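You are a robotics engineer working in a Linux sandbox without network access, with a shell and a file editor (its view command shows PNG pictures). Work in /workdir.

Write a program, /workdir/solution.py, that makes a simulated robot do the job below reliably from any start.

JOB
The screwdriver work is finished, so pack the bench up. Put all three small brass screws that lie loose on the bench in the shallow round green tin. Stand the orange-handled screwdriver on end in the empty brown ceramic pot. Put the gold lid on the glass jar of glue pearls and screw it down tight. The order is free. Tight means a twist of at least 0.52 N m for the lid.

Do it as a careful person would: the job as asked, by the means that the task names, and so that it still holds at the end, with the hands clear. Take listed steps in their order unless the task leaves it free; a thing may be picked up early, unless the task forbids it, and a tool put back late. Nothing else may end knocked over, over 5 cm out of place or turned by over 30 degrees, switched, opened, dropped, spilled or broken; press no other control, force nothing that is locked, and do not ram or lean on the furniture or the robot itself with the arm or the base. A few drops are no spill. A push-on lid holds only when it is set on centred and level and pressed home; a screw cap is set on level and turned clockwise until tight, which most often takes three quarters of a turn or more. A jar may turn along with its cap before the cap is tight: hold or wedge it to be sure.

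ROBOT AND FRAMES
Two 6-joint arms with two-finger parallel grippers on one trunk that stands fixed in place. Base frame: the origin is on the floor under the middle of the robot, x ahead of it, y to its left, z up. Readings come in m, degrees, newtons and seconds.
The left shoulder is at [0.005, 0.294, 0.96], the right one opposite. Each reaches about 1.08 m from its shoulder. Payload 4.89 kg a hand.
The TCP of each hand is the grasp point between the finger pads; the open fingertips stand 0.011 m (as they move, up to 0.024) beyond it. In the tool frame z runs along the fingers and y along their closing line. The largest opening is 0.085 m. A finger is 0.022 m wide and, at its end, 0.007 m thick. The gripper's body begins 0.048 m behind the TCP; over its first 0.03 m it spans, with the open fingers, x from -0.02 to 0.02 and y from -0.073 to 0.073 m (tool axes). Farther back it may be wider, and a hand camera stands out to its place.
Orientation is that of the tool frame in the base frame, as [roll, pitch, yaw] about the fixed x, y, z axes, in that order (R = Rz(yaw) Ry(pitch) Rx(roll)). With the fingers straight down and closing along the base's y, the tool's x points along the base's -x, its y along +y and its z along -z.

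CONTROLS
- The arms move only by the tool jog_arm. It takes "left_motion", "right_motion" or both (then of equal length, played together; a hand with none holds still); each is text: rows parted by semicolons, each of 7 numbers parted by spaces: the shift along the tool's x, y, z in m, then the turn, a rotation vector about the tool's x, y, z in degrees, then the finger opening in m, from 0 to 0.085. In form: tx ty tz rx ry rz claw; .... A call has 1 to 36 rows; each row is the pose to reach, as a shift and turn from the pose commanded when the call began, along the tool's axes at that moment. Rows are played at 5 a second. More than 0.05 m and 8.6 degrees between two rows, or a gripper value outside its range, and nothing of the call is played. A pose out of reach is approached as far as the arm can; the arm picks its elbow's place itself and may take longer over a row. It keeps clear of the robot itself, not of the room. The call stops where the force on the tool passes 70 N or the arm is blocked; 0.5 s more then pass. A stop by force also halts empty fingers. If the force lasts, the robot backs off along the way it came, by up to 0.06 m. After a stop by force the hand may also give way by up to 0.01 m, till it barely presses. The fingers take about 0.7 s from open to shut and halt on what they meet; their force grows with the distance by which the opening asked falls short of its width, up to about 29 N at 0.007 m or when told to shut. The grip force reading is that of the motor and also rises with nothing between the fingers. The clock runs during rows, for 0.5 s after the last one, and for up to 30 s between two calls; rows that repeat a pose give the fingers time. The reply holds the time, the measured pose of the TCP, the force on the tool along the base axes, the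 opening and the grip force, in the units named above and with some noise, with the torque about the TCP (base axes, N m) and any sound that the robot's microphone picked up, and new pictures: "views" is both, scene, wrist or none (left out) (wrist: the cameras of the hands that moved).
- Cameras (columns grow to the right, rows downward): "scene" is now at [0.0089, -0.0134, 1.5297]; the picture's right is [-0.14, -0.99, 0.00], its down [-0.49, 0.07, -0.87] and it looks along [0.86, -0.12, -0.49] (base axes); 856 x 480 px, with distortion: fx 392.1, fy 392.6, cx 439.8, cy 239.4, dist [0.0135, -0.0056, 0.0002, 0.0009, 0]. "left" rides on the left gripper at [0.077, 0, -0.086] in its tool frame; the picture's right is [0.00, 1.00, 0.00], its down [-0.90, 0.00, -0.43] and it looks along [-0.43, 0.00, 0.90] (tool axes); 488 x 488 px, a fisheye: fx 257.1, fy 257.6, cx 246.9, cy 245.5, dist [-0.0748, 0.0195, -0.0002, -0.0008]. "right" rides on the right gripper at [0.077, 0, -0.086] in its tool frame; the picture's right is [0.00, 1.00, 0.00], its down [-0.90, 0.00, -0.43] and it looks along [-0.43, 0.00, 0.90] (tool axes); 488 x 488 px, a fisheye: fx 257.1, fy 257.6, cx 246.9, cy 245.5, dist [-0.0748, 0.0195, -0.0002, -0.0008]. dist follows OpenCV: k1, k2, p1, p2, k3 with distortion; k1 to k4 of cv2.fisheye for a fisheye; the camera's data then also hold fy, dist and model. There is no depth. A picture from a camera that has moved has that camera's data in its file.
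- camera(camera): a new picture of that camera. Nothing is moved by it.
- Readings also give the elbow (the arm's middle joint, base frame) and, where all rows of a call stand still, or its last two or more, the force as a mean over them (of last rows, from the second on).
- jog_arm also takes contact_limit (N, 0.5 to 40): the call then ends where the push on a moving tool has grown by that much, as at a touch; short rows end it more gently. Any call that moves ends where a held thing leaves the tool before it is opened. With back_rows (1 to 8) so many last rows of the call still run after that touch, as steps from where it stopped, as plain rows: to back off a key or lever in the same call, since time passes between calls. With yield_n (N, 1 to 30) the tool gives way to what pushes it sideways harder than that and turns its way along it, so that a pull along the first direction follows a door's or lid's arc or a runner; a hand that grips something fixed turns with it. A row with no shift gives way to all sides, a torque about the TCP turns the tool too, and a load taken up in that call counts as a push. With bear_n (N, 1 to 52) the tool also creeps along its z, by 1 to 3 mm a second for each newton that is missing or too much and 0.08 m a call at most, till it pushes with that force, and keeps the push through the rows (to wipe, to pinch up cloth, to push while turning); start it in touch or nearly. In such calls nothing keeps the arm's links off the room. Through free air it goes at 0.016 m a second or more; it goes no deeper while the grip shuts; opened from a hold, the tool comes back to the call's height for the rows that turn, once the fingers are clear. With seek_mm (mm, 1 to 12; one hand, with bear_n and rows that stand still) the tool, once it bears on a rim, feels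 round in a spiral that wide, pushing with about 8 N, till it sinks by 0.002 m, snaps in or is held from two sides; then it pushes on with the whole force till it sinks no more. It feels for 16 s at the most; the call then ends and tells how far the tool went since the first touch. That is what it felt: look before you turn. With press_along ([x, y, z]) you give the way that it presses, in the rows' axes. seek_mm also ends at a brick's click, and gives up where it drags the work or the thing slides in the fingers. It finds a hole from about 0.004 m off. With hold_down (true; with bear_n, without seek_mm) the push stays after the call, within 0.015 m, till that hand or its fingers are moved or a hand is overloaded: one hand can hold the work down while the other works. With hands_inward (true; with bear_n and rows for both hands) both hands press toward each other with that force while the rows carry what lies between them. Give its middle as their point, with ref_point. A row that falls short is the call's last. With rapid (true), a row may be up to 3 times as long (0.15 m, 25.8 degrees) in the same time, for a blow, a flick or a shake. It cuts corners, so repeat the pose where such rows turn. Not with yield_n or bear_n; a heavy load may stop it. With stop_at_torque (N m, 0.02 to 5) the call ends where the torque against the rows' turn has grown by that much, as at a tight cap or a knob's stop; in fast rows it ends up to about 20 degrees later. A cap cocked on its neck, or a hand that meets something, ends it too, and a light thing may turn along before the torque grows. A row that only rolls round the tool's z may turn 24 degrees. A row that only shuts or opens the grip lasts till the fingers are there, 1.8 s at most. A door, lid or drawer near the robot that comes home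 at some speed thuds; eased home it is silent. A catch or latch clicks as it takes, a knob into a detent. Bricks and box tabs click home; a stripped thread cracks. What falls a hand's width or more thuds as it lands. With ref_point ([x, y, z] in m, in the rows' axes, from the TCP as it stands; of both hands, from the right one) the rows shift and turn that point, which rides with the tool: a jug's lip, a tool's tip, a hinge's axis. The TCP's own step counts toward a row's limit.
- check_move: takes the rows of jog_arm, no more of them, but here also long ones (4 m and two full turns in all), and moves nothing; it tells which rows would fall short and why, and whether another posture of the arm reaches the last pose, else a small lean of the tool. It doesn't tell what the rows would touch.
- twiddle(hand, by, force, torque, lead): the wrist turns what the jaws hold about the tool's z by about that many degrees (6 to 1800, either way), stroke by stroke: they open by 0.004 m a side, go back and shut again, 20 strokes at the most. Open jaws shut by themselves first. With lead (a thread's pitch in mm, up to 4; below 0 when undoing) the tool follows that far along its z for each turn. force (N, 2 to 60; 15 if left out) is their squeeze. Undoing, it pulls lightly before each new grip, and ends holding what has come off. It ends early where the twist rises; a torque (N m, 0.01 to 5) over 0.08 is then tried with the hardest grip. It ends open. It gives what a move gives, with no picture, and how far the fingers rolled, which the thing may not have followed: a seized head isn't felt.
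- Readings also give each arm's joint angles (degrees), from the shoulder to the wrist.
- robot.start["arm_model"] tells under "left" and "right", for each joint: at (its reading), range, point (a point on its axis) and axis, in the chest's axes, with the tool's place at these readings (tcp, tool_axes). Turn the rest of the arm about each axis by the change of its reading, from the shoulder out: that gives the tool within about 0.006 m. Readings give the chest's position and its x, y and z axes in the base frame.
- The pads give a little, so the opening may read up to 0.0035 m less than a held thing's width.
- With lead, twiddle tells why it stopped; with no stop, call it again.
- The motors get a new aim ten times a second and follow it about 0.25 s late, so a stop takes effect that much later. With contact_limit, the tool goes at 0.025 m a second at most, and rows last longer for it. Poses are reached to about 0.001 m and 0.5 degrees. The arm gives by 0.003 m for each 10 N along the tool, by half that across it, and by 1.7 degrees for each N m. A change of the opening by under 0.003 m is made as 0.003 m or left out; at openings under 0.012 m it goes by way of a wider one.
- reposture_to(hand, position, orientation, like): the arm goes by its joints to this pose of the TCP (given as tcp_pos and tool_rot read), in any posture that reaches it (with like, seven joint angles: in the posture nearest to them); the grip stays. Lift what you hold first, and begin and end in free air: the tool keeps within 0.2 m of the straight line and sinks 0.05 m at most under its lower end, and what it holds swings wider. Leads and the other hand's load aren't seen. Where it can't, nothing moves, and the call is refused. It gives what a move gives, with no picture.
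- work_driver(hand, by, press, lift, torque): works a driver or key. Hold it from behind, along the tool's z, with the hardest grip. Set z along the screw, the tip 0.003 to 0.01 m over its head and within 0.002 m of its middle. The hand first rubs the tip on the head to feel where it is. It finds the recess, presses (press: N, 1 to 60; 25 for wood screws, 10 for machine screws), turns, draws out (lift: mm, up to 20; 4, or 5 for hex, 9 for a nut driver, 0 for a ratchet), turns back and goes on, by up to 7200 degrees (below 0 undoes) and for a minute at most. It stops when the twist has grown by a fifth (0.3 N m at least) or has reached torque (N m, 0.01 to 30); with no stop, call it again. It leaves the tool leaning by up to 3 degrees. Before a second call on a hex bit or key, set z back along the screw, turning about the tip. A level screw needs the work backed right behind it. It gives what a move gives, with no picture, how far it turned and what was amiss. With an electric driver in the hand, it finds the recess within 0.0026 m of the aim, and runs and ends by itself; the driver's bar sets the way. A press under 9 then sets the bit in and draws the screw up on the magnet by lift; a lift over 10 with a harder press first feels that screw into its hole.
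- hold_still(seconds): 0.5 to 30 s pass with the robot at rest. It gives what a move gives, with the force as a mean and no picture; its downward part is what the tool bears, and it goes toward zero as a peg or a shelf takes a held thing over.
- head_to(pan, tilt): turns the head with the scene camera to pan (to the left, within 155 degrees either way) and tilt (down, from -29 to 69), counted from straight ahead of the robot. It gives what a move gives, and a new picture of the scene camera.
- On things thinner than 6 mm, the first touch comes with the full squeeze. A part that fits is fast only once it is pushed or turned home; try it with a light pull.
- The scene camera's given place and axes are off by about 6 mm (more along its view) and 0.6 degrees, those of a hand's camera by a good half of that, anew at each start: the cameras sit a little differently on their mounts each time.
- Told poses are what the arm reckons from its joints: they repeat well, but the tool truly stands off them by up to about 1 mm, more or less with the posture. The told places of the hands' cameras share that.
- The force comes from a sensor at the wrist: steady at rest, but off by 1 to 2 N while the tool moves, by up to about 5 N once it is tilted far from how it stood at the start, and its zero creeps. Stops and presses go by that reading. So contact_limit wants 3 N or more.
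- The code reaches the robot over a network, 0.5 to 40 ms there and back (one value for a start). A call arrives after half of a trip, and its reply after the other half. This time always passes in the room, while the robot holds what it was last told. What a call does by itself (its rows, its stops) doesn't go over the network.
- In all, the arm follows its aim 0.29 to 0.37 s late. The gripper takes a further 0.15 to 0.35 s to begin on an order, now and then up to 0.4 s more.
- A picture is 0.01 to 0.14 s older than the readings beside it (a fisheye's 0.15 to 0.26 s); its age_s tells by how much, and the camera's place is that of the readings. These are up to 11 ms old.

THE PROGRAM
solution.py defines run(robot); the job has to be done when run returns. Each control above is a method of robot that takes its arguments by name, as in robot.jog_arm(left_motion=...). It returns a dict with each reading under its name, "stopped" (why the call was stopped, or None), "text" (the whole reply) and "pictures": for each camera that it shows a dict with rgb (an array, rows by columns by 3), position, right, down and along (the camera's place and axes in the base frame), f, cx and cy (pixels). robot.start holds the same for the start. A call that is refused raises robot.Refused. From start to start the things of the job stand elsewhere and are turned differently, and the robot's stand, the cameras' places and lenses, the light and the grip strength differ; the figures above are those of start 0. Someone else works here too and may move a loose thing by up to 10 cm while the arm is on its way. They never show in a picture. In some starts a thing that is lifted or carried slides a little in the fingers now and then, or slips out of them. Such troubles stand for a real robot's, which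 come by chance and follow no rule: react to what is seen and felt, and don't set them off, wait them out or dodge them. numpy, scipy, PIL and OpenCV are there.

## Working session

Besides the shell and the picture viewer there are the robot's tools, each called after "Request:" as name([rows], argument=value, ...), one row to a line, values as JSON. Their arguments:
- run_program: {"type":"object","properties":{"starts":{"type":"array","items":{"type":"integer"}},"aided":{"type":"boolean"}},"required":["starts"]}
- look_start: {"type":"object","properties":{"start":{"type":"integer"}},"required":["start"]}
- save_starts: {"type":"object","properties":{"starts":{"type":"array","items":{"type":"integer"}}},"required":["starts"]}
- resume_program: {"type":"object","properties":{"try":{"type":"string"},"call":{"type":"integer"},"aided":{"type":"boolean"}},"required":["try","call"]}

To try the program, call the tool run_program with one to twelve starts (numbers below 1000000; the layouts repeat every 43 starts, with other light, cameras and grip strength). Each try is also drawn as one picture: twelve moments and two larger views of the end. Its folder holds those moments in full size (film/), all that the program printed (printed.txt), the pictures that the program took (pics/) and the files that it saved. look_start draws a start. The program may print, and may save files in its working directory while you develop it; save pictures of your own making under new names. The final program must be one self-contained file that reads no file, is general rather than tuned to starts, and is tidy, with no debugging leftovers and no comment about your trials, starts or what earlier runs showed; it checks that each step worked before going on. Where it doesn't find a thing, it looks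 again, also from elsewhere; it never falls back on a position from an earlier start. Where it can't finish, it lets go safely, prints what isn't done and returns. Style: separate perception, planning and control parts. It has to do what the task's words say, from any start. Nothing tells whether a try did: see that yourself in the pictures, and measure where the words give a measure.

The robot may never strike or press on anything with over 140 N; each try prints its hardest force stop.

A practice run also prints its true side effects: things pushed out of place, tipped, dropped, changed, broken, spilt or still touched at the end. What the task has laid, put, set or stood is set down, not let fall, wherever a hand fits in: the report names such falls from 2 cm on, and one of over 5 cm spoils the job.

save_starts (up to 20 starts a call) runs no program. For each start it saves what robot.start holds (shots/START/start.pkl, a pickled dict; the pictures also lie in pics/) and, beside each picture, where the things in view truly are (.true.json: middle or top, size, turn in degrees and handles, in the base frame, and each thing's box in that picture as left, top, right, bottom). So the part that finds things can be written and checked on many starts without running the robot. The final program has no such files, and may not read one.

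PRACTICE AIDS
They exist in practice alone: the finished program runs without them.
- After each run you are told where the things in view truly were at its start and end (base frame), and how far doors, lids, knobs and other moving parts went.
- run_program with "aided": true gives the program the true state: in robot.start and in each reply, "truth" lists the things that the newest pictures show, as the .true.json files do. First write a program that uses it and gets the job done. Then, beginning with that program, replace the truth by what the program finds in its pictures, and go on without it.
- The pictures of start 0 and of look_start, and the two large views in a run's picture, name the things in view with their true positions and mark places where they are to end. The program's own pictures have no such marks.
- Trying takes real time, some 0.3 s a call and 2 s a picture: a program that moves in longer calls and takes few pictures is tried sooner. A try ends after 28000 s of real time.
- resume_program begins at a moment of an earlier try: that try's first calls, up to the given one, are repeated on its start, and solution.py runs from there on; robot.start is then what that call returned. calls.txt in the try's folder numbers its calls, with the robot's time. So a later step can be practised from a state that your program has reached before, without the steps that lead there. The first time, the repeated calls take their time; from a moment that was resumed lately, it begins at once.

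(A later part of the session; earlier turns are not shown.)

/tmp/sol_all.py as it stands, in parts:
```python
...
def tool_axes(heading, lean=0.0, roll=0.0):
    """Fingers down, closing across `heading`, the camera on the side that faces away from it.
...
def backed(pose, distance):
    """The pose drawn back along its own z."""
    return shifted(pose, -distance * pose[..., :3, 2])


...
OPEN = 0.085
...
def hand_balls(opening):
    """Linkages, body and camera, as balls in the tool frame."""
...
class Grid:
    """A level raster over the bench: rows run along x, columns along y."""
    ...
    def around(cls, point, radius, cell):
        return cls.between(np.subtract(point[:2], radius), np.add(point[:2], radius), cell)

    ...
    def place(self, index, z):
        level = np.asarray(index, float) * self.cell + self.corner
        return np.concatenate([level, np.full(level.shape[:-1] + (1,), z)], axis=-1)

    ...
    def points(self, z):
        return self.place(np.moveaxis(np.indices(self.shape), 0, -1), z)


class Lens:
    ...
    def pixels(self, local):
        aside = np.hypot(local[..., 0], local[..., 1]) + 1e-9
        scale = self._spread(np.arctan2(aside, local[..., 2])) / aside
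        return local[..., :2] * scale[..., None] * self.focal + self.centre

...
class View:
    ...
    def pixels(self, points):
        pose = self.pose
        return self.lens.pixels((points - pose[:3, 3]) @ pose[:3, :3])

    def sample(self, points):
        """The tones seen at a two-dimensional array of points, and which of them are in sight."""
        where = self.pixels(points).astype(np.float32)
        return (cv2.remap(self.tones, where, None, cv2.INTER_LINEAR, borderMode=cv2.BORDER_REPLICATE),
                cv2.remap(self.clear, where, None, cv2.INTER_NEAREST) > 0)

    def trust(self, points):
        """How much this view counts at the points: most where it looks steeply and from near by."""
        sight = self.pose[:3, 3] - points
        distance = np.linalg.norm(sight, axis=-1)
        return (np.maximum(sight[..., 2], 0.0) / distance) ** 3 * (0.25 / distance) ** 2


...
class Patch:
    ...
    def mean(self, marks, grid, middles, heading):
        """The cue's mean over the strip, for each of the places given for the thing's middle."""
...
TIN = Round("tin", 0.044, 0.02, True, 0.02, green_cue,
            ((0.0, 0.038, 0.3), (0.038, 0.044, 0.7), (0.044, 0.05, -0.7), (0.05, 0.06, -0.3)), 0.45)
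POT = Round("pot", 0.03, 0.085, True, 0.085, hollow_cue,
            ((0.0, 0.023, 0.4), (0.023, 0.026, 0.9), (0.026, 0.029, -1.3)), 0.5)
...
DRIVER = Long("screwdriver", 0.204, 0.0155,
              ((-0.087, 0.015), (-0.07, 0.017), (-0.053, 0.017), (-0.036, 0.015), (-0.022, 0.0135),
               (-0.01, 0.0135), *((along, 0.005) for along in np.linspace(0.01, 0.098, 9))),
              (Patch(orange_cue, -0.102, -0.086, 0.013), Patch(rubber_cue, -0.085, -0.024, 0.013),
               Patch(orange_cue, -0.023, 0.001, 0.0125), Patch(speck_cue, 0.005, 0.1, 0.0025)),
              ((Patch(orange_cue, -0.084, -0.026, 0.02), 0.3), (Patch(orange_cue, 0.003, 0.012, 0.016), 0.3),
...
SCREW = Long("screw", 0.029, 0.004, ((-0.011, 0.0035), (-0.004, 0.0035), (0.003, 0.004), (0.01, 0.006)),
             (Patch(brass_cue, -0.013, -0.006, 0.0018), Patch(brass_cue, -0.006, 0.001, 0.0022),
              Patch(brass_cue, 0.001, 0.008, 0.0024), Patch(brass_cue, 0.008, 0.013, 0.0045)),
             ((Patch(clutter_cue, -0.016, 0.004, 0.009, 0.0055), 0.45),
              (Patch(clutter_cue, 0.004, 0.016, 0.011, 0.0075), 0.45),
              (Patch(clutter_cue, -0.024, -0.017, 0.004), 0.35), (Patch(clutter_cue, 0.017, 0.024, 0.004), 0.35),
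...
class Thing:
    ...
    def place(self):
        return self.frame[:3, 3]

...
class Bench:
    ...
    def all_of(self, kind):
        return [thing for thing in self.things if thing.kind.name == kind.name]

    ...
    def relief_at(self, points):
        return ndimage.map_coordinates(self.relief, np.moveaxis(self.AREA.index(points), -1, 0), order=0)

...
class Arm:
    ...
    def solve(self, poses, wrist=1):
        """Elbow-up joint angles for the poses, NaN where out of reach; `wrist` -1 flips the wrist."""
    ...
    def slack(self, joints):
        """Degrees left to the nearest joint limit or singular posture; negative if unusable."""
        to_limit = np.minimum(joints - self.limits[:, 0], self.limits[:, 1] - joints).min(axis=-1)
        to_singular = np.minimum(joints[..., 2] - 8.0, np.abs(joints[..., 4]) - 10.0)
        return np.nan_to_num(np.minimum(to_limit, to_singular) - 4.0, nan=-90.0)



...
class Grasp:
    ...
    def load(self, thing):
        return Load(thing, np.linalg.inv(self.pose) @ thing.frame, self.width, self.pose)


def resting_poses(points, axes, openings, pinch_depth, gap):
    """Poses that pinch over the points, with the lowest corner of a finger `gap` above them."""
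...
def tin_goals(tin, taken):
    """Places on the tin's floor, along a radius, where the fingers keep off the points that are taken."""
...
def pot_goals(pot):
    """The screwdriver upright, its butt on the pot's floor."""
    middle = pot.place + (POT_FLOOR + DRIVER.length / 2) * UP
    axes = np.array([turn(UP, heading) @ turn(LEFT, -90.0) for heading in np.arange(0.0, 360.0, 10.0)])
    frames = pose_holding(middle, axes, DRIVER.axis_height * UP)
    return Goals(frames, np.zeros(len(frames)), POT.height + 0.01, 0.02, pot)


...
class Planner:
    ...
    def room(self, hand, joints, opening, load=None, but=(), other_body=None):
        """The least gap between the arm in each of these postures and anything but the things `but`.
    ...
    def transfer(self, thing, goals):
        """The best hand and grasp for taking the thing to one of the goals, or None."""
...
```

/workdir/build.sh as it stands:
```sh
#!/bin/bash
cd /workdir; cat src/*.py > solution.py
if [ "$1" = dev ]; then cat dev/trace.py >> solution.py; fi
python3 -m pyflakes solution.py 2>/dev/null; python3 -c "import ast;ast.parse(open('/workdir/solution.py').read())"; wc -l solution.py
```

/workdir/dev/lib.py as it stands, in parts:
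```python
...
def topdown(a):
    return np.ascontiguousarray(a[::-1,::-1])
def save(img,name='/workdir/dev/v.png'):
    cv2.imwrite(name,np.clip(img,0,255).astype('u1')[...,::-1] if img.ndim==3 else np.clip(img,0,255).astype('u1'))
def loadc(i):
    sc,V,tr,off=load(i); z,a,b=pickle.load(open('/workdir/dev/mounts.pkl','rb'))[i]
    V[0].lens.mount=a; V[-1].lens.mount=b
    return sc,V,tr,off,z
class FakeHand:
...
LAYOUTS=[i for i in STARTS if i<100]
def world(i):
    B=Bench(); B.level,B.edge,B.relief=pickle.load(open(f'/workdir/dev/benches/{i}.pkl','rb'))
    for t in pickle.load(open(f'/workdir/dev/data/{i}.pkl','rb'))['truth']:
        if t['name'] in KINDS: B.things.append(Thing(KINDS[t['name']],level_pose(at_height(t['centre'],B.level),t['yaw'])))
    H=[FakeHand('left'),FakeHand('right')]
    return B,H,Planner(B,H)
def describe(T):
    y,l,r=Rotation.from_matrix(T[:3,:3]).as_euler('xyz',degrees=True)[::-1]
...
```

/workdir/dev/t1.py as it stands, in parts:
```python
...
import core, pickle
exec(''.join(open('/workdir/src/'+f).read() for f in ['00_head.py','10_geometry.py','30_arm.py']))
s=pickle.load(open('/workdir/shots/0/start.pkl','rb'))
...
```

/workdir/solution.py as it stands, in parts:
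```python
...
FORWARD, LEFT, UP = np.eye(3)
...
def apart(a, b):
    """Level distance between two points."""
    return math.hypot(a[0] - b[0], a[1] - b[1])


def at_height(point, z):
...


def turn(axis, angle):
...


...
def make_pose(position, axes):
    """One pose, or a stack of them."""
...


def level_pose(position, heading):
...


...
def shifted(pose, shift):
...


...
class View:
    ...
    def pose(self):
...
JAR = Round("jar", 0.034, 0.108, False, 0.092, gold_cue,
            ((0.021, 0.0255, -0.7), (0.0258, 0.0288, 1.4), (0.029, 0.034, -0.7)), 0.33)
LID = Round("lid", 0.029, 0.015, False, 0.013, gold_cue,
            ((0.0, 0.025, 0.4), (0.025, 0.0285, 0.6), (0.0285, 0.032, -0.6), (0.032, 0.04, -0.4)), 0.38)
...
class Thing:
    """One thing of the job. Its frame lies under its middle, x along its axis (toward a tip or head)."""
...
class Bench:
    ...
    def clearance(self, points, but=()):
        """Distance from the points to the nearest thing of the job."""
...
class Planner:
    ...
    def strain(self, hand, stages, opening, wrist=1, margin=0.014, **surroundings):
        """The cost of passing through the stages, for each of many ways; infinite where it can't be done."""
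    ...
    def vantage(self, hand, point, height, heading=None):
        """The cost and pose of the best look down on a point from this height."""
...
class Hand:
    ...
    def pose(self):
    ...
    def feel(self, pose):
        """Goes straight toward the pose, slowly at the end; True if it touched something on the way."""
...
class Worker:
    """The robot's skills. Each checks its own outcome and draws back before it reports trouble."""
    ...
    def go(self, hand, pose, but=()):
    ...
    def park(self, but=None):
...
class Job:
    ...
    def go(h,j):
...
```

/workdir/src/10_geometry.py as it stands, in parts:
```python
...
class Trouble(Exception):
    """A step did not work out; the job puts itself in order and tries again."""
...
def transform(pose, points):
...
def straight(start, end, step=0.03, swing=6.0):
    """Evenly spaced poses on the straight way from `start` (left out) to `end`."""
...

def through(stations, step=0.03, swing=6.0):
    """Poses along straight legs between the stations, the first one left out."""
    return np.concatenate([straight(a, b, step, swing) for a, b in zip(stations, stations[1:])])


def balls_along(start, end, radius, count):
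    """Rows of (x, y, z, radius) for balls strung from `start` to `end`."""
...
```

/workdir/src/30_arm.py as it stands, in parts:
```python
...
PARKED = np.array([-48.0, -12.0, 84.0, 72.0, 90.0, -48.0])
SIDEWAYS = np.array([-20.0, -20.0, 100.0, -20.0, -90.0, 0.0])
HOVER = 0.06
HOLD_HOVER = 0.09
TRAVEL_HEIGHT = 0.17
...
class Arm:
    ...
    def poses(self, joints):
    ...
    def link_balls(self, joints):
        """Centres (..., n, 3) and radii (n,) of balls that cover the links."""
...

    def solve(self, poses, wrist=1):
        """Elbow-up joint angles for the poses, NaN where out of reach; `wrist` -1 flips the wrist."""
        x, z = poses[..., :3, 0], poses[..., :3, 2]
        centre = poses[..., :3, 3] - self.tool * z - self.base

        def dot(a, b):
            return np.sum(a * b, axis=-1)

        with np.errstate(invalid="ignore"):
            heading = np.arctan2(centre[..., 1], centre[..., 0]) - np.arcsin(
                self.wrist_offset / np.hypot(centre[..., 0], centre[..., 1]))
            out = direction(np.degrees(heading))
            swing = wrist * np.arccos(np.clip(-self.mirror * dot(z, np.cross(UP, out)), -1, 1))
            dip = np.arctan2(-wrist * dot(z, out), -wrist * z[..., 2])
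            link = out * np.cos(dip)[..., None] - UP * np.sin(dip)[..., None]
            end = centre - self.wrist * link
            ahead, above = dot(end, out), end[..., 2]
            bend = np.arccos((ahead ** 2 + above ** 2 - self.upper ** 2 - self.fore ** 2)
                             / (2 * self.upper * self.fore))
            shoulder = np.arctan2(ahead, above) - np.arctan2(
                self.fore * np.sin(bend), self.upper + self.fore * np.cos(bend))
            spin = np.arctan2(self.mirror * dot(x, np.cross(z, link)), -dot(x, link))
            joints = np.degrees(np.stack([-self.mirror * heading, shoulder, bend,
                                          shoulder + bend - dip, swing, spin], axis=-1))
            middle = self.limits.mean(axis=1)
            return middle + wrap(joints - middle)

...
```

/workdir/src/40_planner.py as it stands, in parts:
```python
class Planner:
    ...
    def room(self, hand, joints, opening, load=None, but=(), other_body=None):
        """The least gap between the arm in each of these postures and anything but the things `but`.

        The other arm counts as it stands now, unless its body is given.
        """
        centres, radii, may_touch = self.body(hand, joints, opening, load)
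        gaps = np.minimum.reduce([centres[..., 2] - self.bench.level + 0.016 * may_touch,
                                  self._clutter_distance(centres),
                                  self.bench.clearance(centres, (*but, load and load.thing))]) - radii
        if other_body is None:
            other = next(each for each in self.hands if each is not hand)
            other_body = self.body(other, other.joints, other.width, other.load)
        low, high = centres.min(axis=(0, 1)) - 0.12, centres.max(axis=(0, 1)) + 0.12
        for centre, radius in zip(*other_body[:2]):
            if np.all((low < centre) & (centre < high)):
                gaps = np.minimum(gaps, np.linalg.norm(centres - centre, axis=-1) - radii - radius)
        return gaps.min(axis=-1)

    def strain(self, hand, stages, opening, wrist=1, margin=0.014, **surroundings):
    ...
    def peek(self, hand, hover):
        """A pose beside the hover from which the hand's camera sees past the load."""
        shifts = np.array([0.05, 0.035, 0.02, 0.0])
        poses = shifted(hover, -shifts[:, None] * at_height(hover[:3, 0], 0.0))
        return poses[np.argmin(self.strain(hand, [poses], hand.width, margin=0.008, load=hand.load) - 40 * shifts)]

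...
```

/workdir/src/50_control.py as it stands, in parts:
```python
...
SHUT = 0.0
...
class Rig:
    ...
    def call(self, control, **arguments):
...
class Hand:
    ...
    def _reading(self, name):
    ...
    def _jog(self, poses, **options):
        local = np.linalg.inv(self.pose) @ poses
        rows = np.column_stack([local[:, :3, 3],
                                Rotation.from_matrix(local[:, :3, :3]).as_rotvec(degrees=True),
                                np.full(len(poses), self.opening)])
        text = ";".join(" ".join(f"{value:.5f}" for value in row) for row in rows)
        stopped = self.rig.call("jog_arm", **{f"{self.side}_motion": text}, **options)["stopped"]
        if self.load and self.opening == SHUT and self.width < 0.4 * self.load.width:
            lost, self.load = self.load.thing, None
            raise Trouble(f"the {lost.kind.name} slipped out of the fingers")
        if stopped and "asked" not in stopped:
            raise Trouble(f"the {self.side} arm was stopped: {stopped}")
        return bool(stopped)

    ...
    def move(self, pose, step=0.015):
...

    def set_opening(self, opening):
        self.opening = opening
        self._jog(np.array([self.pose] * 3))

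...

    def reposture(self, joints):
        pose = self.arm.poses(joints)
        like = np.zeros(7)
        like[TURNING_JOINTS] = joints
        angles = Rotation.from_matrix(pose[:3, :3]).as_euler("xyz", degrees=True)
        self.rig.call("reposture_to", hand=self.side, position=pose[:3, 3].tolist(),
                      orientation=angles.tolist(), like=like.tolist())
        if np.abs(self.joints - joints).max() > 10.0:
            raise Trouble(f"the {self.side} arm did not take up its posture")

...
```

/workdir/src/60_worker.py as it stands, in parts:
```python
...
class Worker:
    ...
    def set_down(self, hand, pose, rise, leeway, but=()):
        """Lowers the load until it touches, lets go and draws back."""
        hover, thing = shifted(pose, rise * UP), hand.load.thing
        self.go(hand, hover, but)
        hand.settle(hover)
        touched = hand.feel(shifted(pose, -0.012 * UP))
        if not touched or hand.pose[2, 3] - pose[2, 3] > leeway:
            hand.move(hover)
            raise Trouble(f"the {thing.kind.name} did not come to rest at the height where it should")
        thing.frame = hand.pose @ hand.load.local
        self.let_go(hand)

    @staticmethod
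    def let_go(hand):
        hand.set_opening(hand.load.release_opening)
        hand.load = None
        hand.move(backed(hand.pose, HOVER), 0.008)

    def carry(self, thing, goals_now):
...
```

```bash
cd /workdir && cat > /tmp/p3.py <<'E'
exec(open('/workdir/dev/lib.py').read())
L=[int(a) for a in sys.argv[1:]] or LAYOUTS
for i in L:
    B,H,P=world(i); tin=B.all_of(TIN)[0]; out=[]
    for s in B.all_of(SCREW):
        r=P.transfer(s,tin_goals(tin,np.zeros((0,3))))
        if not r or r[1].cost>1.0: out.append('(%.3f %.3f h%d) '%(*s.place[:2],s.heading)+(('%s %s o%.3f c%.1f'%(r[0].side[0],describe(r[1].pose),r[1].opening,r[1].cost)) if r else 'NONE'))
    d=B.all_of(DRIVER)[0]; r=P.transfer(d,pot_goals(B.all_of(POT)[0]))
    print(i,'edge %.2f n%d'%(B.edge,len(B.all_of(SCREW))),' | '.join(out),'|| drv',('%s %s c%.1f'%(r[0].side[0],describe(r[1].pose),r[1].cost)) if r else 'NONE',flush=True)
E
OMP_NUM_THREADS=1 timeout 550 python3 -u /tmp/p3.py
```

```text
0 edge 0.58 n3 (0.835 -0.237 h62) r h52 l-8 r-5 o0.028 c2.0 || drv l h-101 l-25 r0 c0.4
1 edge 0.63 n3  || drv l h-71 l-25 r0 c0.3
2 edge 0.68 n3 (0.970 -0.281 h-95) r h75 l16 r-5 o0.028 c1.3 || drv r h121 l-25 r0 c0.3
3 edge 0.68 n3  || drv l h-100 l-25 r0 c0.3
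4 edge 0.68 n3 (0.897 -0.092 h126) r h136 l-8 r-5 o0.028 c1.1 || drv l h-85 l-25 r11 c1.0
5 edge 0.63 n3 (0.944 -0.264 h74) r h84 l8 r-5 o0.028 c4.7 || drv l h68 l-25 r0 c0.5
7 edge 0.68 n3  || drv r h-90 l-25 r0 c0.6
8 edge 0.63 n3 (0.799 0.024 h4) r h14 l24 r5 o0.028 c1.6 || drv l h-78 l-25 r0 c0.3
10 edge 0.63 n3 (0.841 -0.080 h114) r h124 l-16 r-5 o0.028 c1.5 || drv r h81 l-25 r0 c0.3
11 edge 0.63 n3  || drv r h108 l-25 r0 c0.4
12 edge 0.58 n3 (0.794 -0.035 h-63) r h137 l-24 r-5 o0.032 c2.9 | (0.801 0.015 h-148) r h12 l0 r0 o0.032 c2.2 || drv r h78 l-20 r0 c0.9
14 edge 0.68 n3  || drv r h-5 l-15 r10 c2.0
15 edge 0.58 n3  || drv r h97 l-25 r0 c0.4
16 edge 0.63 n3  || drv l h-80 l-23 r22 c3.9
17 edge 0.68 n3 (0.888 0.078 h174) r h164 l-40 r0 o0.028 c3.8 || drv r h-67 l-25 r0 c0.5
18 edge 0.68 n3  || drv l h-94 l-25 r0 c0.3
20 edge 0.58 n3  || drv l h-104 l-25 r0 c0.3
21 edge 0.62 n3 (0.901 -0.219 h3) r h3 l8 r5 o0.028 c3.9 || drv l h87 l-25 r0 c0.7
22 edge 0.63 n3 (0.830 0.039 h13) r h23 l24 r5 o0.028 c2.1 || drv l h-122 l-25 r0 c0.4
23 edge 0.58 n3  || drv r h90 l-25 r0 c0.4
25 edge 0.63 n3  || drv l h-68 l-25 r0 c0.3
27 edge 0.68 n3 (0.896 -0.011 h-63) r h137 l-24 r-5 o0.032 c2.3 | (0.900 -0.098 h-132) r h38 l8 r0 o0.028 c2.1 || drv l h-65 l-25 r11 c1.0
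28 edge 0.63 n3 (1.030 -0.040 h71) NONE || drv l h-85 l-25 r0 c0.3
29 edge 0.58 n3  || drv l h-80 l-23 r22 c3.9
```

```bash
cd /workdir && cat > /tmp/v28.py <<'E'
exec(open('/workdir/dev/lib.py').read())
rows=[]
for i,c in ((28,(1.03,-0.04)),(5,(0.944,-0.264)),(21,(0.901,-0.219))):
    sc,V,tr,off,z=loadc(i); g=Grid.around(np.array(c),0.11,0.0005); P=g.points(z+0.004)
    best=sorted(V,key=lambda v:-v.trust(np.array([*c,z]))*v.sample(np.array([[[*c,z]]]))[1][0,0])[:2]; ims=[]
    for v in best:
        ims.append(topdown(cv2.remap(v.rgb,v.pixels(P).astype('f4'),None,cv2.INTER_CUBIC)))
    B,H,Pl=world(i); rel=B.relief_at(P)
    ims.append(topdown(cv2.applyColorMap(np.clip(rel*4000,0,255).astype('u1'),cv2.COLORMAP_JET)[...,::-1]))
    for im in ims: cv2.circle(im,(220,220),36,(255,0,255),1)
    rows.append(np.hstack(ims))
    print(i,[(n,t['centre'],t['size'],t['yaw']) for n,l in tr.items() for t in l if np.hypot(t['centre'][0]-c[0],t['centre'][1]-c[1])<0.2])
save(np.vstack(rows))
E
python3 /tmp/v28.py
```

```text
Traceback (most recent call last):
  File "/tmp/v28.py", line 12, in <module>
    print(i,[(n,t['centre'],t['size'],t['yaw']) for n,l in tr.items() for t in l if np.hypot(t['centre'][0]-c[0],t['centre'][1]-c[1])<0.2])
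                            ~^^^^^^^^
KeyError: 'size'
```

```bash
cd /workdir && sed -i "s/t\['size'\]/t.get('size')/" /tmp/v28.py && python3 /tmp/v28.py
```

```text
Traceback (most recent call last):
  File "/tmp/v28.py", line 12, in <module>
    print(i,[(n,t['centre'],t.get('size'),t['yaw']) for n,l in tr.items() for t in l if np.hypot(t['centre'][0]-c[0],t['centre'][1]-c[1])<0.2])
                                          ~^^^^^^^
KeyError: 'yaw'
```

```bash
cd /workdir && sed -i "s/t\['yaw'\]/t.get('yaw')/" /tmp/v28.py && python3 /tmp/v28.py
```

```text
28 [('spare capstan', [1.03, -0.04, 0.94], [0.029, 0.01, 0.011], 71.0), ('glue pot switch', [1.014, 0.133, 0.982], None, None), ('loose bare key', [0.905, 0.027, 0.973], [0.45, 0.023, 0.037], -90.0), ('loose bare key', [0.938, 0.027, 0.973], [0.45, 0.023, 0.037], -90.0), ('loose bare key', [0.971, 0.027, 0.973], [0.45, 0.023, 0.037], -90.0), ('key cradle', [0.938, 0.015, 0.951], [0.4, 0.106, 0.032], -90.0), ('key lead', [1.027, -0.188, 0.944], [0.013, 0.013, 0.01], -90.0), ('key lead', [1.032, -0.212, 0.944], [0.013, 0.013, 0.01], -90.0), ('key lead', [1.045, -0.171, 0.944], [0.013, 0.013, 0.01], -90.0), ('tin of key leads', [1.05, -0.195, 0.945], [0.088, 0.088, 0.02], -90.0)]
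5 [('spare capstan', [0.753, -0.266, 0.94], [0.029, 0.01, 0.011], 177.0), ('spare capstan', [0.944, -0.264, 0.94], [0.029, 0.01, 0.011], 74.0), ('white keytop', [1.0, -0.455, 0.956], [0.023, 0.157, 0.022], -90.0), ('white keytop', [1.0, -0.42, 0.956], [0.023, 0.157, 0.022], -90.0), ('white keytop', [1.0, -0.385, 0.956], [0.023, 0.157, 0.022], -90.0), ('white keytop', [1.0, -0.35, 0.956], [0.023, 0.157, 0.022], -90.0), ('key lead', [1.032, -0.262, 0.944], [0.013, 0.013, 0.01], -90.0), ('key lead', [1.055, -0.27, 0.944], [0.013, 0.013, 0.01], -90.0), ('key lead', [1.027, -0.237, 0.944], [0.013, 0.013, 0.01], -90.0), ('key lead', [1.045, -0.221, 0.944], [0.013, 0.013, 0.01], -90.0), ('tin of key leads', [1.05, -0.245, 0.945], [0.088, 0.088, 0.02], -90.0)]
21 [('green tin', [0.808, -0.366, 0.945], [0.088, 0.088, 0.02], 152.0), ('spare capstan', [0.786, -0.196, 0.94], [0.029, 0.01, 0.011], 80.0), ('spare capstan', [0.901, -0.219, 0.94], [0.029, 0.01, 0.011], 3.0), ('brush jar', [0.828, -0.115, 0.977], [0.06, 0.06, 0.085], -140.0), ('white keytop', [1.0, -0.37, 0.956], [0.023, 0.157, 0.022], -90.0), ('white keytop', [1.0, -0.335, 0.956], [0.023, 0.157, 0.022], -90.0), ('white keytop', [1.0, -0.3, 0.956], [0.023, 0.157, 0.022], -90.0), ('key lead', [1.027, -0.188, 0.944], [0.013, 0.013, 0.01], -90.0), ('key lead', [1.032, -0.212, 0.944], [0.013, 0.013, 0.01], -90.0), ('key lead', [1.045, -0.171, 0.944], [0.013, 0.013, 0.01], -90.0), ('tin of key leads', [1.05, -0.195, 0.945], [0.088, 0.088, 0.02], -90.0)]
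```

View /workdir/dev/v.png

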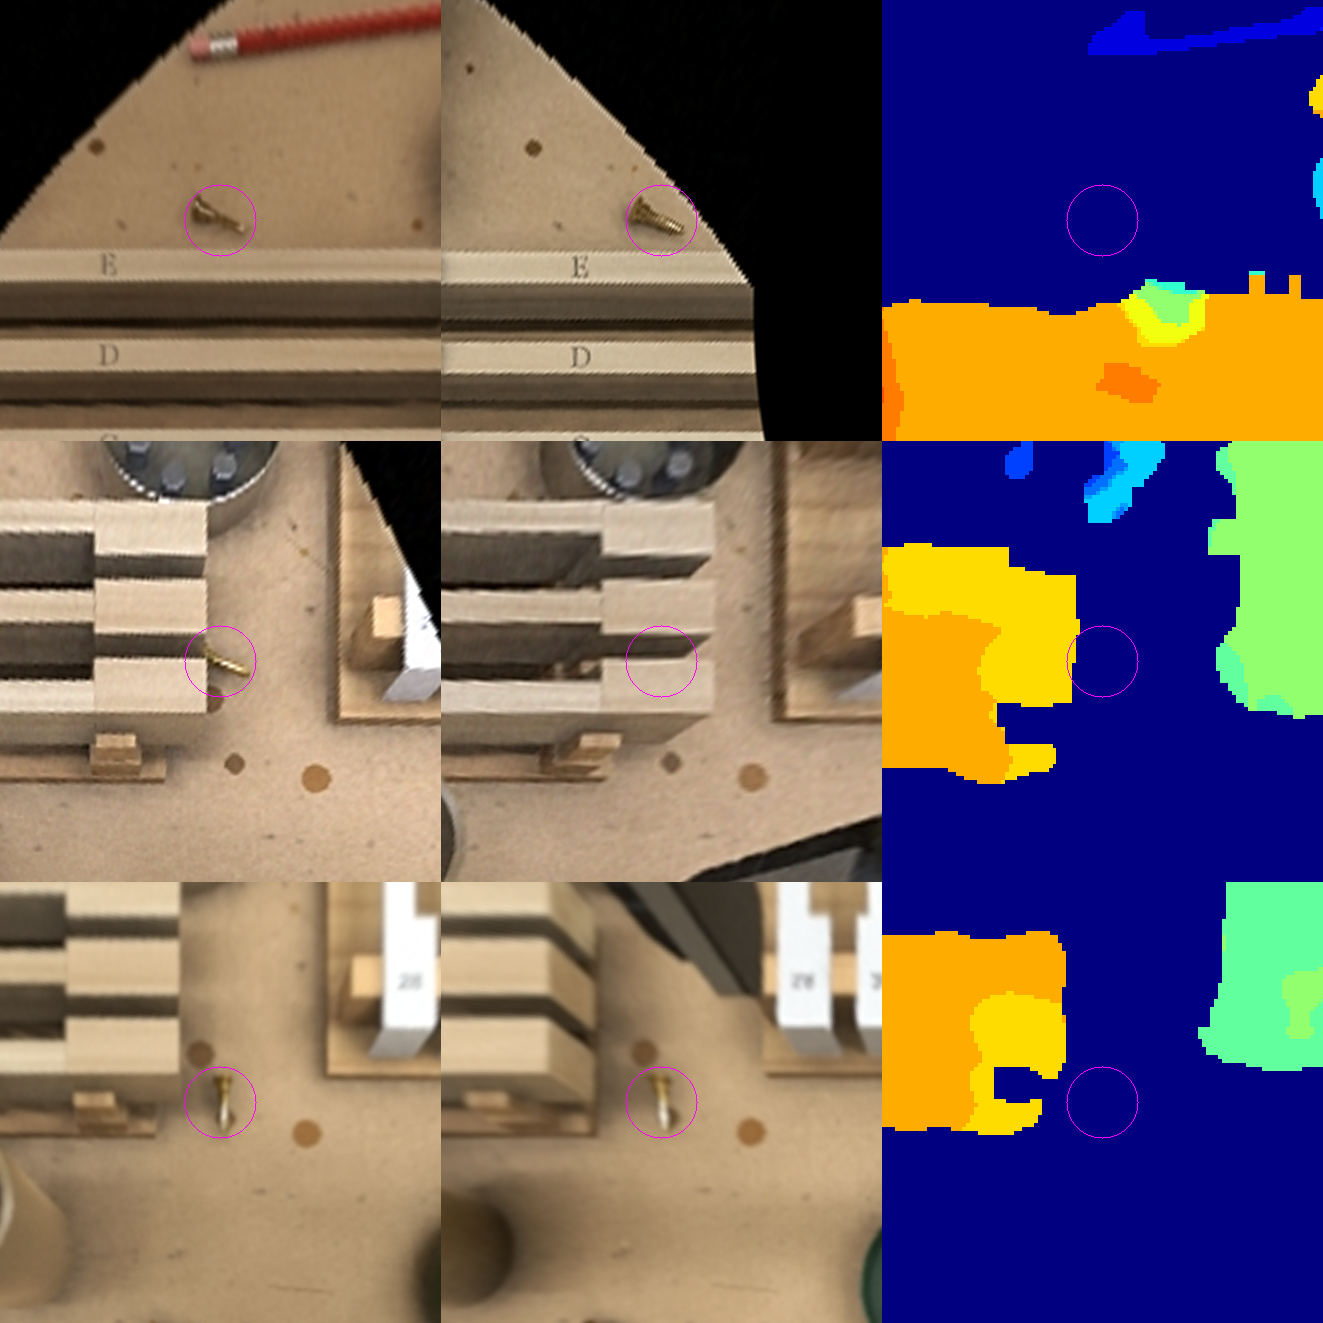

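```bash
cd /workdir && cat > /tmp/p4.py <<'E'
exec(open('/workdir/dev/lib.py').read())
np.set_printoptions(precision=0,suppress=True,linewidth=200)
B,H,P=world(28); s=[t for t in B.all_of(SCREW) if t.place[0]>1][0]
for h in H:
  print(h.side)
  for half in (180,0):
    for hd in ((10,20,30,40,50,60) if h.side=='right' else (-40,-30,-20,-10)):
        out=[]
        for lean in (28,32,36,40,44,48,52):
            ax=tool_axes(np.array([hd+half]),np.array([-lean if half else lean]),np.array([0.]))
            T=resting_poses(s.place[None]+0.004*s.frame[:3,0],ax,np.array([0.036]),0.003,0.0)
            j=h.arm.solve(np.concatenate([T,backed(T,0.06)])); sl=h.arm.slack(j).min()
            out.append('%3d/%3d'%(sl,1e3*P.room(h,j,0.036,but=(s,)).min()) if np.isfinite(j).all() else '   -   ')
        print(half,hd,'  '.join(out))
E
OMP_NUM_THREADS=1 python3 /tmp/p4.py
```

```text
left
180 -40    -        -        -        -        -      -6/-14    5/-14
180 -30    -        -        -        -        -       0/-13    0/-14
180 -20    -        -        -        -        -      -7/-13   -7/-14
180 -10    -        -        -        -        -        -      -2/-36
0 -40    -        -        -        -        -      -6/-25    5/-25
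0 -30    -        -        -        -        -       1/-25    9/-25
0 -20    -        -        -        -        -       0/-25    8/-25
0 -10    -        -        -        -        -        -       1/-36
right
180 10    -        -        -      -5/ -3   -5/ -6   -5/ -9   -5/-13
180 20    -        -        -      -3/ -6   -3/ -9   -4/-11   -4/-13
180 30    -        -        -       5/ -7    4/ -8    4/-10    3/-13
180 40    -        -        -       1/-10   11/-13   13/-14   11/-14
180 50    -        -        -        -       2/-14   10/-14   15/-14
180 60    -        -        -        -        -        -       3/-14
0 10    -        -        -       4/-23   13/-24   18/-25   22/-25
0 20    -        -        -       7/-23   15/-25   21/-25   25/-25
0 30    -        -        -       6/-23   15/-25   20/-25   24/-25
0 40    -        -        -       1/-23   11/-25   17/-25   21/-25
0 50    -        -        -        -       2/-25   10/-25   15/-25
0 60    -        -        -        -        -        -       3/-25
```

```bash
cd /workdir && for r in 015_start0 015_start2 015_start4 015_start12 014_start1; do grep -h "LOAD screwdriver" runs/$r/trace.txt; done; python3 - <<'E'
import pickle,cv2,numpy as np,re
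ims=[]
for r in ('015_start0','015_start2','015_start4','015_start12'):
    t=open(f'/workdir/runs/{r}/trace.txt').read(); k=int(re.search(r'LOAD screwdriver pic (\d+)',t).group(1))
    L=pickle.load(open(f'/workdir/runs/{r}/log.pkl','rb'))['log']
    n,side,x,_=L[k]; a=x['pictures'][side]['rgb'][...,::-1]
    n,side,x,_=L[min(k+1,len(L)-1)]; b=x['pictures'][side]['rgb'][...,::-1]
    ims.append(np.vstack([a,b]))
cv2.imwrite('/workdir/dev/v.png',cv2.resize(np.hstack(ims),None,fx=0.8,fy=0.8,interpolation=cv2.INTER_AREA))
E
```

```text
  LOAD screwdriver pic 59 true-expected in tool mm [-2.  0. -1.] tilt 90
  LOAD screwdriver pic 37 true-expected in tool mm [-1.  1. -1.] tilt 90
  LOAD screwdriver pic 26 true-expected in tool mm [-1.  1.  0.] tilt 90
  LOAD screwdriver pic 37 true-expected in tool mm [-2. -0. -1.] tilt 90
```

View /workdir/dev/v.png

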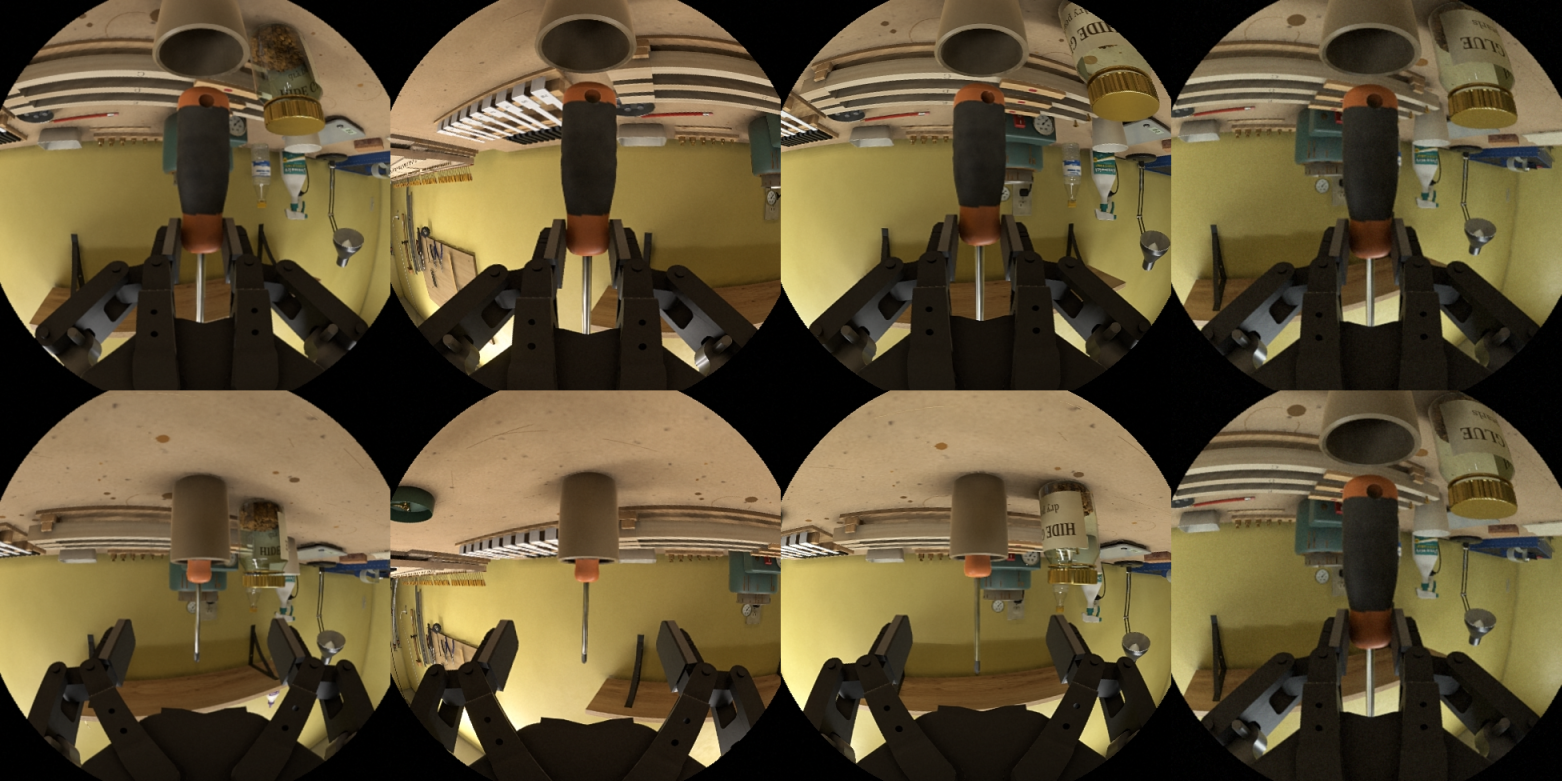

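```bash
cd /workdir && cp -r src /tmp/src_015 && python3 - <<'E'
import re
def sub(f,a,b,n=1):
    s=open('src/'+f).read(); assert s.count(a)>=1,(f,a); open('src/'+f,'w').write(s.replace(a,b) if n==0 else s.replace(a,b,n))

# geometry: drop the unused helper
sub('10_geometry.py','''def through(stations, step=0.03, swing=6.0):
    """Poses along straight legs between the stations, the first one left out."""
    return np.concatenate([straight(a, b, step, swing) for a, b in zip(stations, stations[1:])])


''','')

# planner: the arm's own body
sub('40_planner.py','''        for centre, radius in zip(*other_body[:2]):
            if np.all((low < centre) & (centre < high)):
                gaps = np.minimum(gaps, np.linalg.norm(centres - centre, axis=-1) - radii - radius)
        return gaps.min(axis=-1)
''','''        for centre, radius in zip(*other_body[:2]):
            if np.all((low < centre) & (centre < high)):
                gaps = np.minimum(gaps, np.linalg.norm(centres - centre, axis=-1) - radii - radius)
        return np.minimum(gaps.min(axis=-1), hand.arm.own_room(joints, opening))
''')
sub('30_arm.py','''    def solve(self, poses, wrist=1):''','''    def own_room(self, joints, opening):
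        """The least gap between the hand and its own forearm, or between the wrist and the trunk."""
        links, radii = self.link_balls(joints)
        hand = hand_balls(opening)
        offsets = transform(self.poses(joints), hand[:, :3])[..., None, :] - links[..., None, FOREARM, :]
        to_forearm = np.linalg.norm(offsets, axis=-1) - hand[:, 3:] - radii[FOREARM]
        return np.minimum(to_forearm.min(axis=(-1, -2)) - 0.004, links[..., -1, 0] - radii[-1] - TRUNK_FRONT)

    def solve(self, poses, wrist=1):''')
sub('30_arm.py','''HOVER = 0.06
HOLD''','''FOREARM = slice(8, 12)
TRUNK_FRONT = 0.12
HOVER = 0.06
HOLD''')
sub('40_planner.py','shifts = np.array([0.05, 0.035, 0.02, 0.0])','shifts = np.array([0.0, 0.02, 0.035, 0.05])')

# control
sub('50_control.py','''        if self.load and self.opening == SHUT and self.width < 0.4 * self.load.width:
            lost, self.load = self.load.thing, None
            raise Trouble(f"the {lost.kind.name} slipped out of the fingers")
''','''        if self.load and ("left the tool" in (stopped or "") or self.width < 0.4 * self.load.width):
            name = self.load.thing.kind.name
            self.let_go()
            raise Trouble(f"the {name} slipped out of the fingers")
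''')
sub('50_control.py','''    def set_opening(self, opening):''','''    def press(self, force):
        """Keeps pushing along the fingers until the hand is moved again."""
        self._jog(np.array([self.pose] * 8), bear_n=force, hold_down=True)

    def sense(self):
        """The force and the torque on the tool, as means over a few readings at rest."""
        readings = []
        for _ in range(4):
            self.rig.call("hold_still", seconds=0.5)
            readings.append([self._reading("contact_force"), self._reading("torque")])
        return np.mean(readings, axis=0)

    def set_opening(self, opening):''')
sub('50_control.py','''    def reposture(self, joints):''','''    def let_go(self):
        """Opens just enough to free the load, and draws back."""
        load, self.load = self.load, None
        self.set_opening(load.release_opening)
        self.move(backed(self.pose, HOVER), 0.008)

    def reposture(self, joints):''')
sub('60_worker.py','''        self.let_go(hand)

    @staticmethod
    def let_go(hand):
        hand.set_opening(hand.load.release_opening)
        hand.load = None
        hand.move(backed(hand.pose, HOVER), 0.008)
''','''        hand.let_go()
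''')
E
./build.sh; cat > /tmp/b3.py <<'E'
exec(open('/workdir/dev/lib.py').read())
h=FakeHand('left')
print(h.arm.own_room(np.array([PARKED,SIDEWAYS,[39.495,36.464,89.895,171.65,150.916,41.226]]),OPEN)); print(h.arm.link_balls(np.array([PARKED,SIDEWAYS]))[0][:,-1])
E
python3 /tmp/b3.py; cat dev/e5.py | head -50
```

```text
1703 solution.py
[ 0.0644177   0.0644177  -0.00508282]
[[0.41680366 0.61606993 1.49696549]
 [0.31559828 0.37047249 1.3290197 ]]
def run(robot):
    d=Dev(robot); B=0.935
    d.joint('left',[0.42,0.55,1.25],tool_frame(0))
    h='right'
    # screw
    for c,yaw in (([0.661,-0.144],124),([0.71,0.0],156)):
        R=tool_frame(yaw-180)
        d.joint(h,[*c,B+0.14],R,w=0.028)
        d.line(h,[*c,B+0.04],R)
        r=d.line(h,[*c,B+0.015],R,step=0.002,contact_limit=4); show('touch',r,h)
        d.line(h,d.pose(h)[0]+0.002*UP,R)
        r=grip(d,h,0.0,views='wrist'); show('grip',r,h); tr(r,'capstan')
        r=d.line(h,[*c,B+0.07],R,views='wrist'); show('lift',r,h); tr(r,'capstan')
        r=d.line(h,[0.701,-0.42,B+0.07],R,views='wrist'); show('carry',r,h); tr(r,'capstan')
        r=d.line(h,[0.701,-0.42+(0.012 if yaw==124 else -0.012),B+0.05],R)
        r=d.line(h,d.pose(h)[0]-0.035*UP,R,step=0.002,contact_limit=4); show('down',r,h)
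        d.line(h,d.pose(h)[0]+0.001*UP,R)
        r=grip(d,h,0.022,views='wrist'); show('open',r,h); tr(r,'capstan')
        r=d.line(h,[0.701,-0.42,B+0.14],R,views='wrist'); tr(r,'capstan')
    a=math.radians(-102); u=np.array([math.cos(a),math.sin(a),0]); g=np.array([0.612,0.047,B+0.014])-0.006*u
    R=tool_frame(78,25)
    p=g-0.011*R[:,2]
    d.joint(h,p+0.12*UP,R,w=0.05,views='wrist')
    d.line(h,p+0.02*UP,R)
    show('down',d.line(h,p,R,step=0.002,contact_limit=4),h)
    r=grip(d,h,0.0,views='both'); show('grip',r,h); tr(r,'screwdr')
    r=d.line(h,p+0.2*UP,R,views='wrist'); show('lift',r,h); tr(r,'screwdr')
    R2=tool_frame(25+180,-65)
    print(d.q(h),d.kin[h].ik(np.array([0.76,0.089,B+0.22]),R2))
    r=d.joint(h,np.array([0.76,0.089,B+0.22])-0.011*R2[:,2],R2,views='both'); show('up',r,h); tr(r,'screwdr')
    r=d.line(h,np.array([0.76,0.089,B+0.125])-0.011*R2[:,2],R2,step=0.005,contact_limit=4,views='both'); show('in',r,h); tr(r,'screwdr')
    r=d.line(h,np.array([0.76,0.089,B+0.09])-0.011*R2[:,2],R2,step=0.002,contact_limit=4,views='both'); show('in',r,h); tr(r,'screwdr')
    r=grip(d,h,0.04,views='wrist'); show('open',r,h); tr(r,'screwdr')
    r=grip(d,h,0.085,views='wrist'); show('open',r,h); tr(r,'screwdr')
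    r=d.line(h,d.pose(h)[0]-0.1*R2[:,2],R2,step=0.01,views='both');  tr(r,'screwdr')
    d.save()
```

```bash
cd /workdir && cat > dev/e6.py <<'E'

def run(robot):
    import pickle
    w=Worker(robot); rng=np.random.default_rng(int(abs(robot.start['left_tcp_pos'][0])*1e4)); w.park(); h=w.hands[1]; w.bench.level=0.935
    def screws():
        r=w.hands[1].rig.call('camera',camera='right')
        return [Thing(SCREW,level_pose(at_height(t['centre'],0.935),t['yaw'])) for t in r['truth'] if 'capstan' in t['name']],r['truth']
    w.go(h,w.planner.vantage(h,np.array([0.75,-0.25,0]),0.27)[1]); S,tr=screws()
    w.bench.things=[Thing(k,level_pose(at_height(t['centre'],0.935),t['yaw'])) for t in tr for n,k in {'green tin':TIN,'brush jar':POT,'jar of glue pearls':JAR,'lid':LID,'cross screwdriver':DRIVER}.items() if t['name']==n]
    spot=max((np.array([x,y,0.935]) for x in (0.72,0.75,0.78) for y in np.arange(-0.35,-0.1,0.02)),key=lambda p:min(w.bench.clearance(p[None]+0.01*UP)[0],0.12)-0.05*abs(p[0]-0.75))
    out=[]; s=min(S,key=lambda t:apart(t.place,spot)); first=True
    for trial in range(400):
        if len(out)>=70: break
        lean=rng.choice([0,8,-8,16,-16,24,-24,-40,32]); roll=rng.choice([0,0,5,-5,10,-10]); skew=rng.choice([0,0,10,-20,32,-32,42,-42]); along=rng.choice([0.004,0.009]); half=rng.choice([0,180])
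        if first: lean=roll=skew=0
        op=float(np.round((0.027+0.0145*abs(np.sin(np.radians(skew))))/0.004)*0.004)
        noise=np.append(rng.normal(0,0.0012,2),0)
        T=resting_poses((s.place+noise+along*s.frame[:3,0])[None],tool_axes(np.array([s.heading+skew+half]),lean,roll),np.array([op]),0.003,0.0)[0]
        if w.planner.strain(h,[T[None],backed(T,0.06)[None]],op)[0]>2.5: continue
        first=False
        try:
            h.opening=op; w.go(h,backed(T,0.04)); h.feel(backed(T,-0.004))
            sink=(op-0.008)/2*abs(T[2,1])
            if sink>0.0005: h.move(shifted(h.pose,-sink*UP))
            z0=h.pose[2,3]; h.set_opening(0.0); w1=h.width; dz=h.pose[2,3]-z0; low=h.pose.copy()
            st=h.rig.call('jog_arm',right_motion='0 0 -0.008 0 0 0 0;0 0 -0.016 0 0 0 0;0 0 -0.024 0 0 0 0')['stopped']; w2=h.width
            if w2>0.003:
                R=turn(UP,rng.uniform(-25,25)); D=make_pose(spot+R@(low[:3,3]-s.place),R@low[:3,:3])
                if w.planner.strain(h,[D[None],backed(D,0.06)[None]],op)[0]>2.5: D=low
                w.go(h,shifted(D,0.015*UP)); h.feel(shifted(D,-0.004*UP))
            h.set_opening(0.024); h.move(backed(h.pose,0.06)); 
        except Trouble as e: print('trouble',e); w1=w2=dz=-1; h.set_opening(0.03); h.move(backed(h.pose,0.06))
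        old=s; S,_=screws()
        if not S: w.go(h,w.planner.vantage(h,spot,0.27)[1]); S,_=screws()
        s=min(S,key=lambda t:apart(t.place,spot))
        out.append((int(lean),int(roll),int(skew),float(along),int(half),w1,w2,round(dz*1e3,1),round(apart(s.place,old.place)*1e3),(old.frame[:3,:3].T@noise*1e3).round(1)[:2].tolist()))
    pickle.dump(out,open('out.pkl','wb')); print(len(out),sum(o[6]>0.003 for o in out))
E
cat src/*.py dev/e6.py > solution.py
```

```text
(no output)
```

Request:
run_program(starts=[1,25], aided=true)

```text
start 1: the program ran to its end; ended at 1429 s after 659 calls; force stops 0; side effects: none; picture: runs/020_start1/film.png
truly, at the start (base frame, m): spare capstan middle [0.835, -0.272, 0.94], turned -132.0 degrees; green tin middle [0.685, -0.308, 0.945], turned 87.0 degrees; spare capstan middle [0.8, -0.399, 0.94], turned -2.0 degrees; spare capstan middle [0.838, 0.038, 0.94], turned -18.0 degrees; cross screwdriver middle [0.713, 0.07, 0.95], turned -71.0 degrees; brush jar middle [0.823, -0.142, 0.977], turned -25.0 degrees; jar of glue pearls middle [0.828, 0.153, 0.989], turned 88.0 degrees
truly, at the end (base frame, m): spare capstan middle [0.721, -0.187, 0.938], turned 178.0 degrees; green tin middle [0.685, -0.308, 0.945], turned 87.0 degrees; spare capstan middle [0.8, -0.399, 0.94], turned -2.0 degrees; spare capstan middle [0.838, 0.038, 0.94], turned -18.0 degrees; cross screwdriver middle [0.713, 0.07, 0.95], turned -71.0 degrees; brush jar middle [0.823, -0.142, 0.977], turned -25.0 degrees; jar of glue pearls middle [0.828, 0.153, 0.989], turned 88.0 degrees; loose bare key middle [0.905, 0.027, 0.973], turned -90.0 degrees; white keytop middle [1.0, -0.3, 0.956], turned -90.0 degrees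; loose bare key middle [0.938, 0.027, 0.973], turned -90.0 degrees; key cradle middle [0.938, 0.015, 0.951], turned -90.0 degrees; white keytop middle [1.0, -0.37, 0.956], turned -90.0 degrees; white keytop middle [1.0, -0.405, 0.956], turned -90.0 degrees; loose bare key middle [0.971, 0.027, 0.973], turned -90.0 degrees; tin of key leads middle [1.05, -0.195, 0.945], turned -90.0 degrees; white keytop middle [1.0, -0.44, 0.956], turned -90.0 degrees
trouble there is no clear way for the right arm
70 62

start 25: the program ran to its end; ended at 1444 s after 668 calls; force stops 0; side effects: none; picture: runs/020_start25/film.png
truly, at the start (base frame, m): spare capstan middle [0.651, -0.148, 0.94], turned 78.0 degrees; green tin middle [0.802, -0.201, 0.945], turned 142.0 degrees; spare capstan middle [0.773, 0.036, 0.94], turned -170.0 degrees; spare capstan middle [0.649, -0.317, 0.94], turned -138.0 degrees; cross screwdriver middle [0.675, 0.041, 0.95], turned -68.0 degrees; brush jar middle [0.818, 0.124, 0.977], turned 161.0 degrees; jar of glue pearls middle [0.846, 0.337, 0.989], turned 73.0 degrees
truly, at the end (base frame, m): spare capstan middle [0.651, -0.148, 0.94], turned 78.0 degrees; green tin middle [0.802, -0.201, 0.945], turned 142.0 degrees; spare capstan middle [0.719, -0.35, 0.939], turned 97.0 degrees; cross screwdriver middle [0.675, 0.041, 0.95], turned -68.0 degrees; brush jar middle [0.818, 0.124, 0.977], turned 161.0 degrees; jar of glue pearls middle [0.846, 0.337, 0.989], turned 73.0 degrees; white keytop middle [1.0, -0.3, 0.956], turned -90.0 degrees; white keytop middle [1.0, -0.335, 0.956], turned -90.0 degrees; white keytop middle [1.0, -0.37, 0.956], turned -90.0 degrees; white keytop middle [1.0, -0.405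, 0.956], turned -90.0 degrees; white keytop middle [1.0, -0.44, 0.956], turned -90.0 degrees; keytop rack middle [0.997, -0.44, 0.95], turned -90.0 degrees; white keytop middle [1.0, -0.475, 0.956], turned -90.0 degrees; key lead middle [1.032, -0.212, 0.944], turned -90.0 degrees; key lead middle [1.027, -0.188, 0.944], turned -90.0 degrees; white keytop middle [1.0, -0.51, 0.956], turned -90.0 degrees
70 62
```

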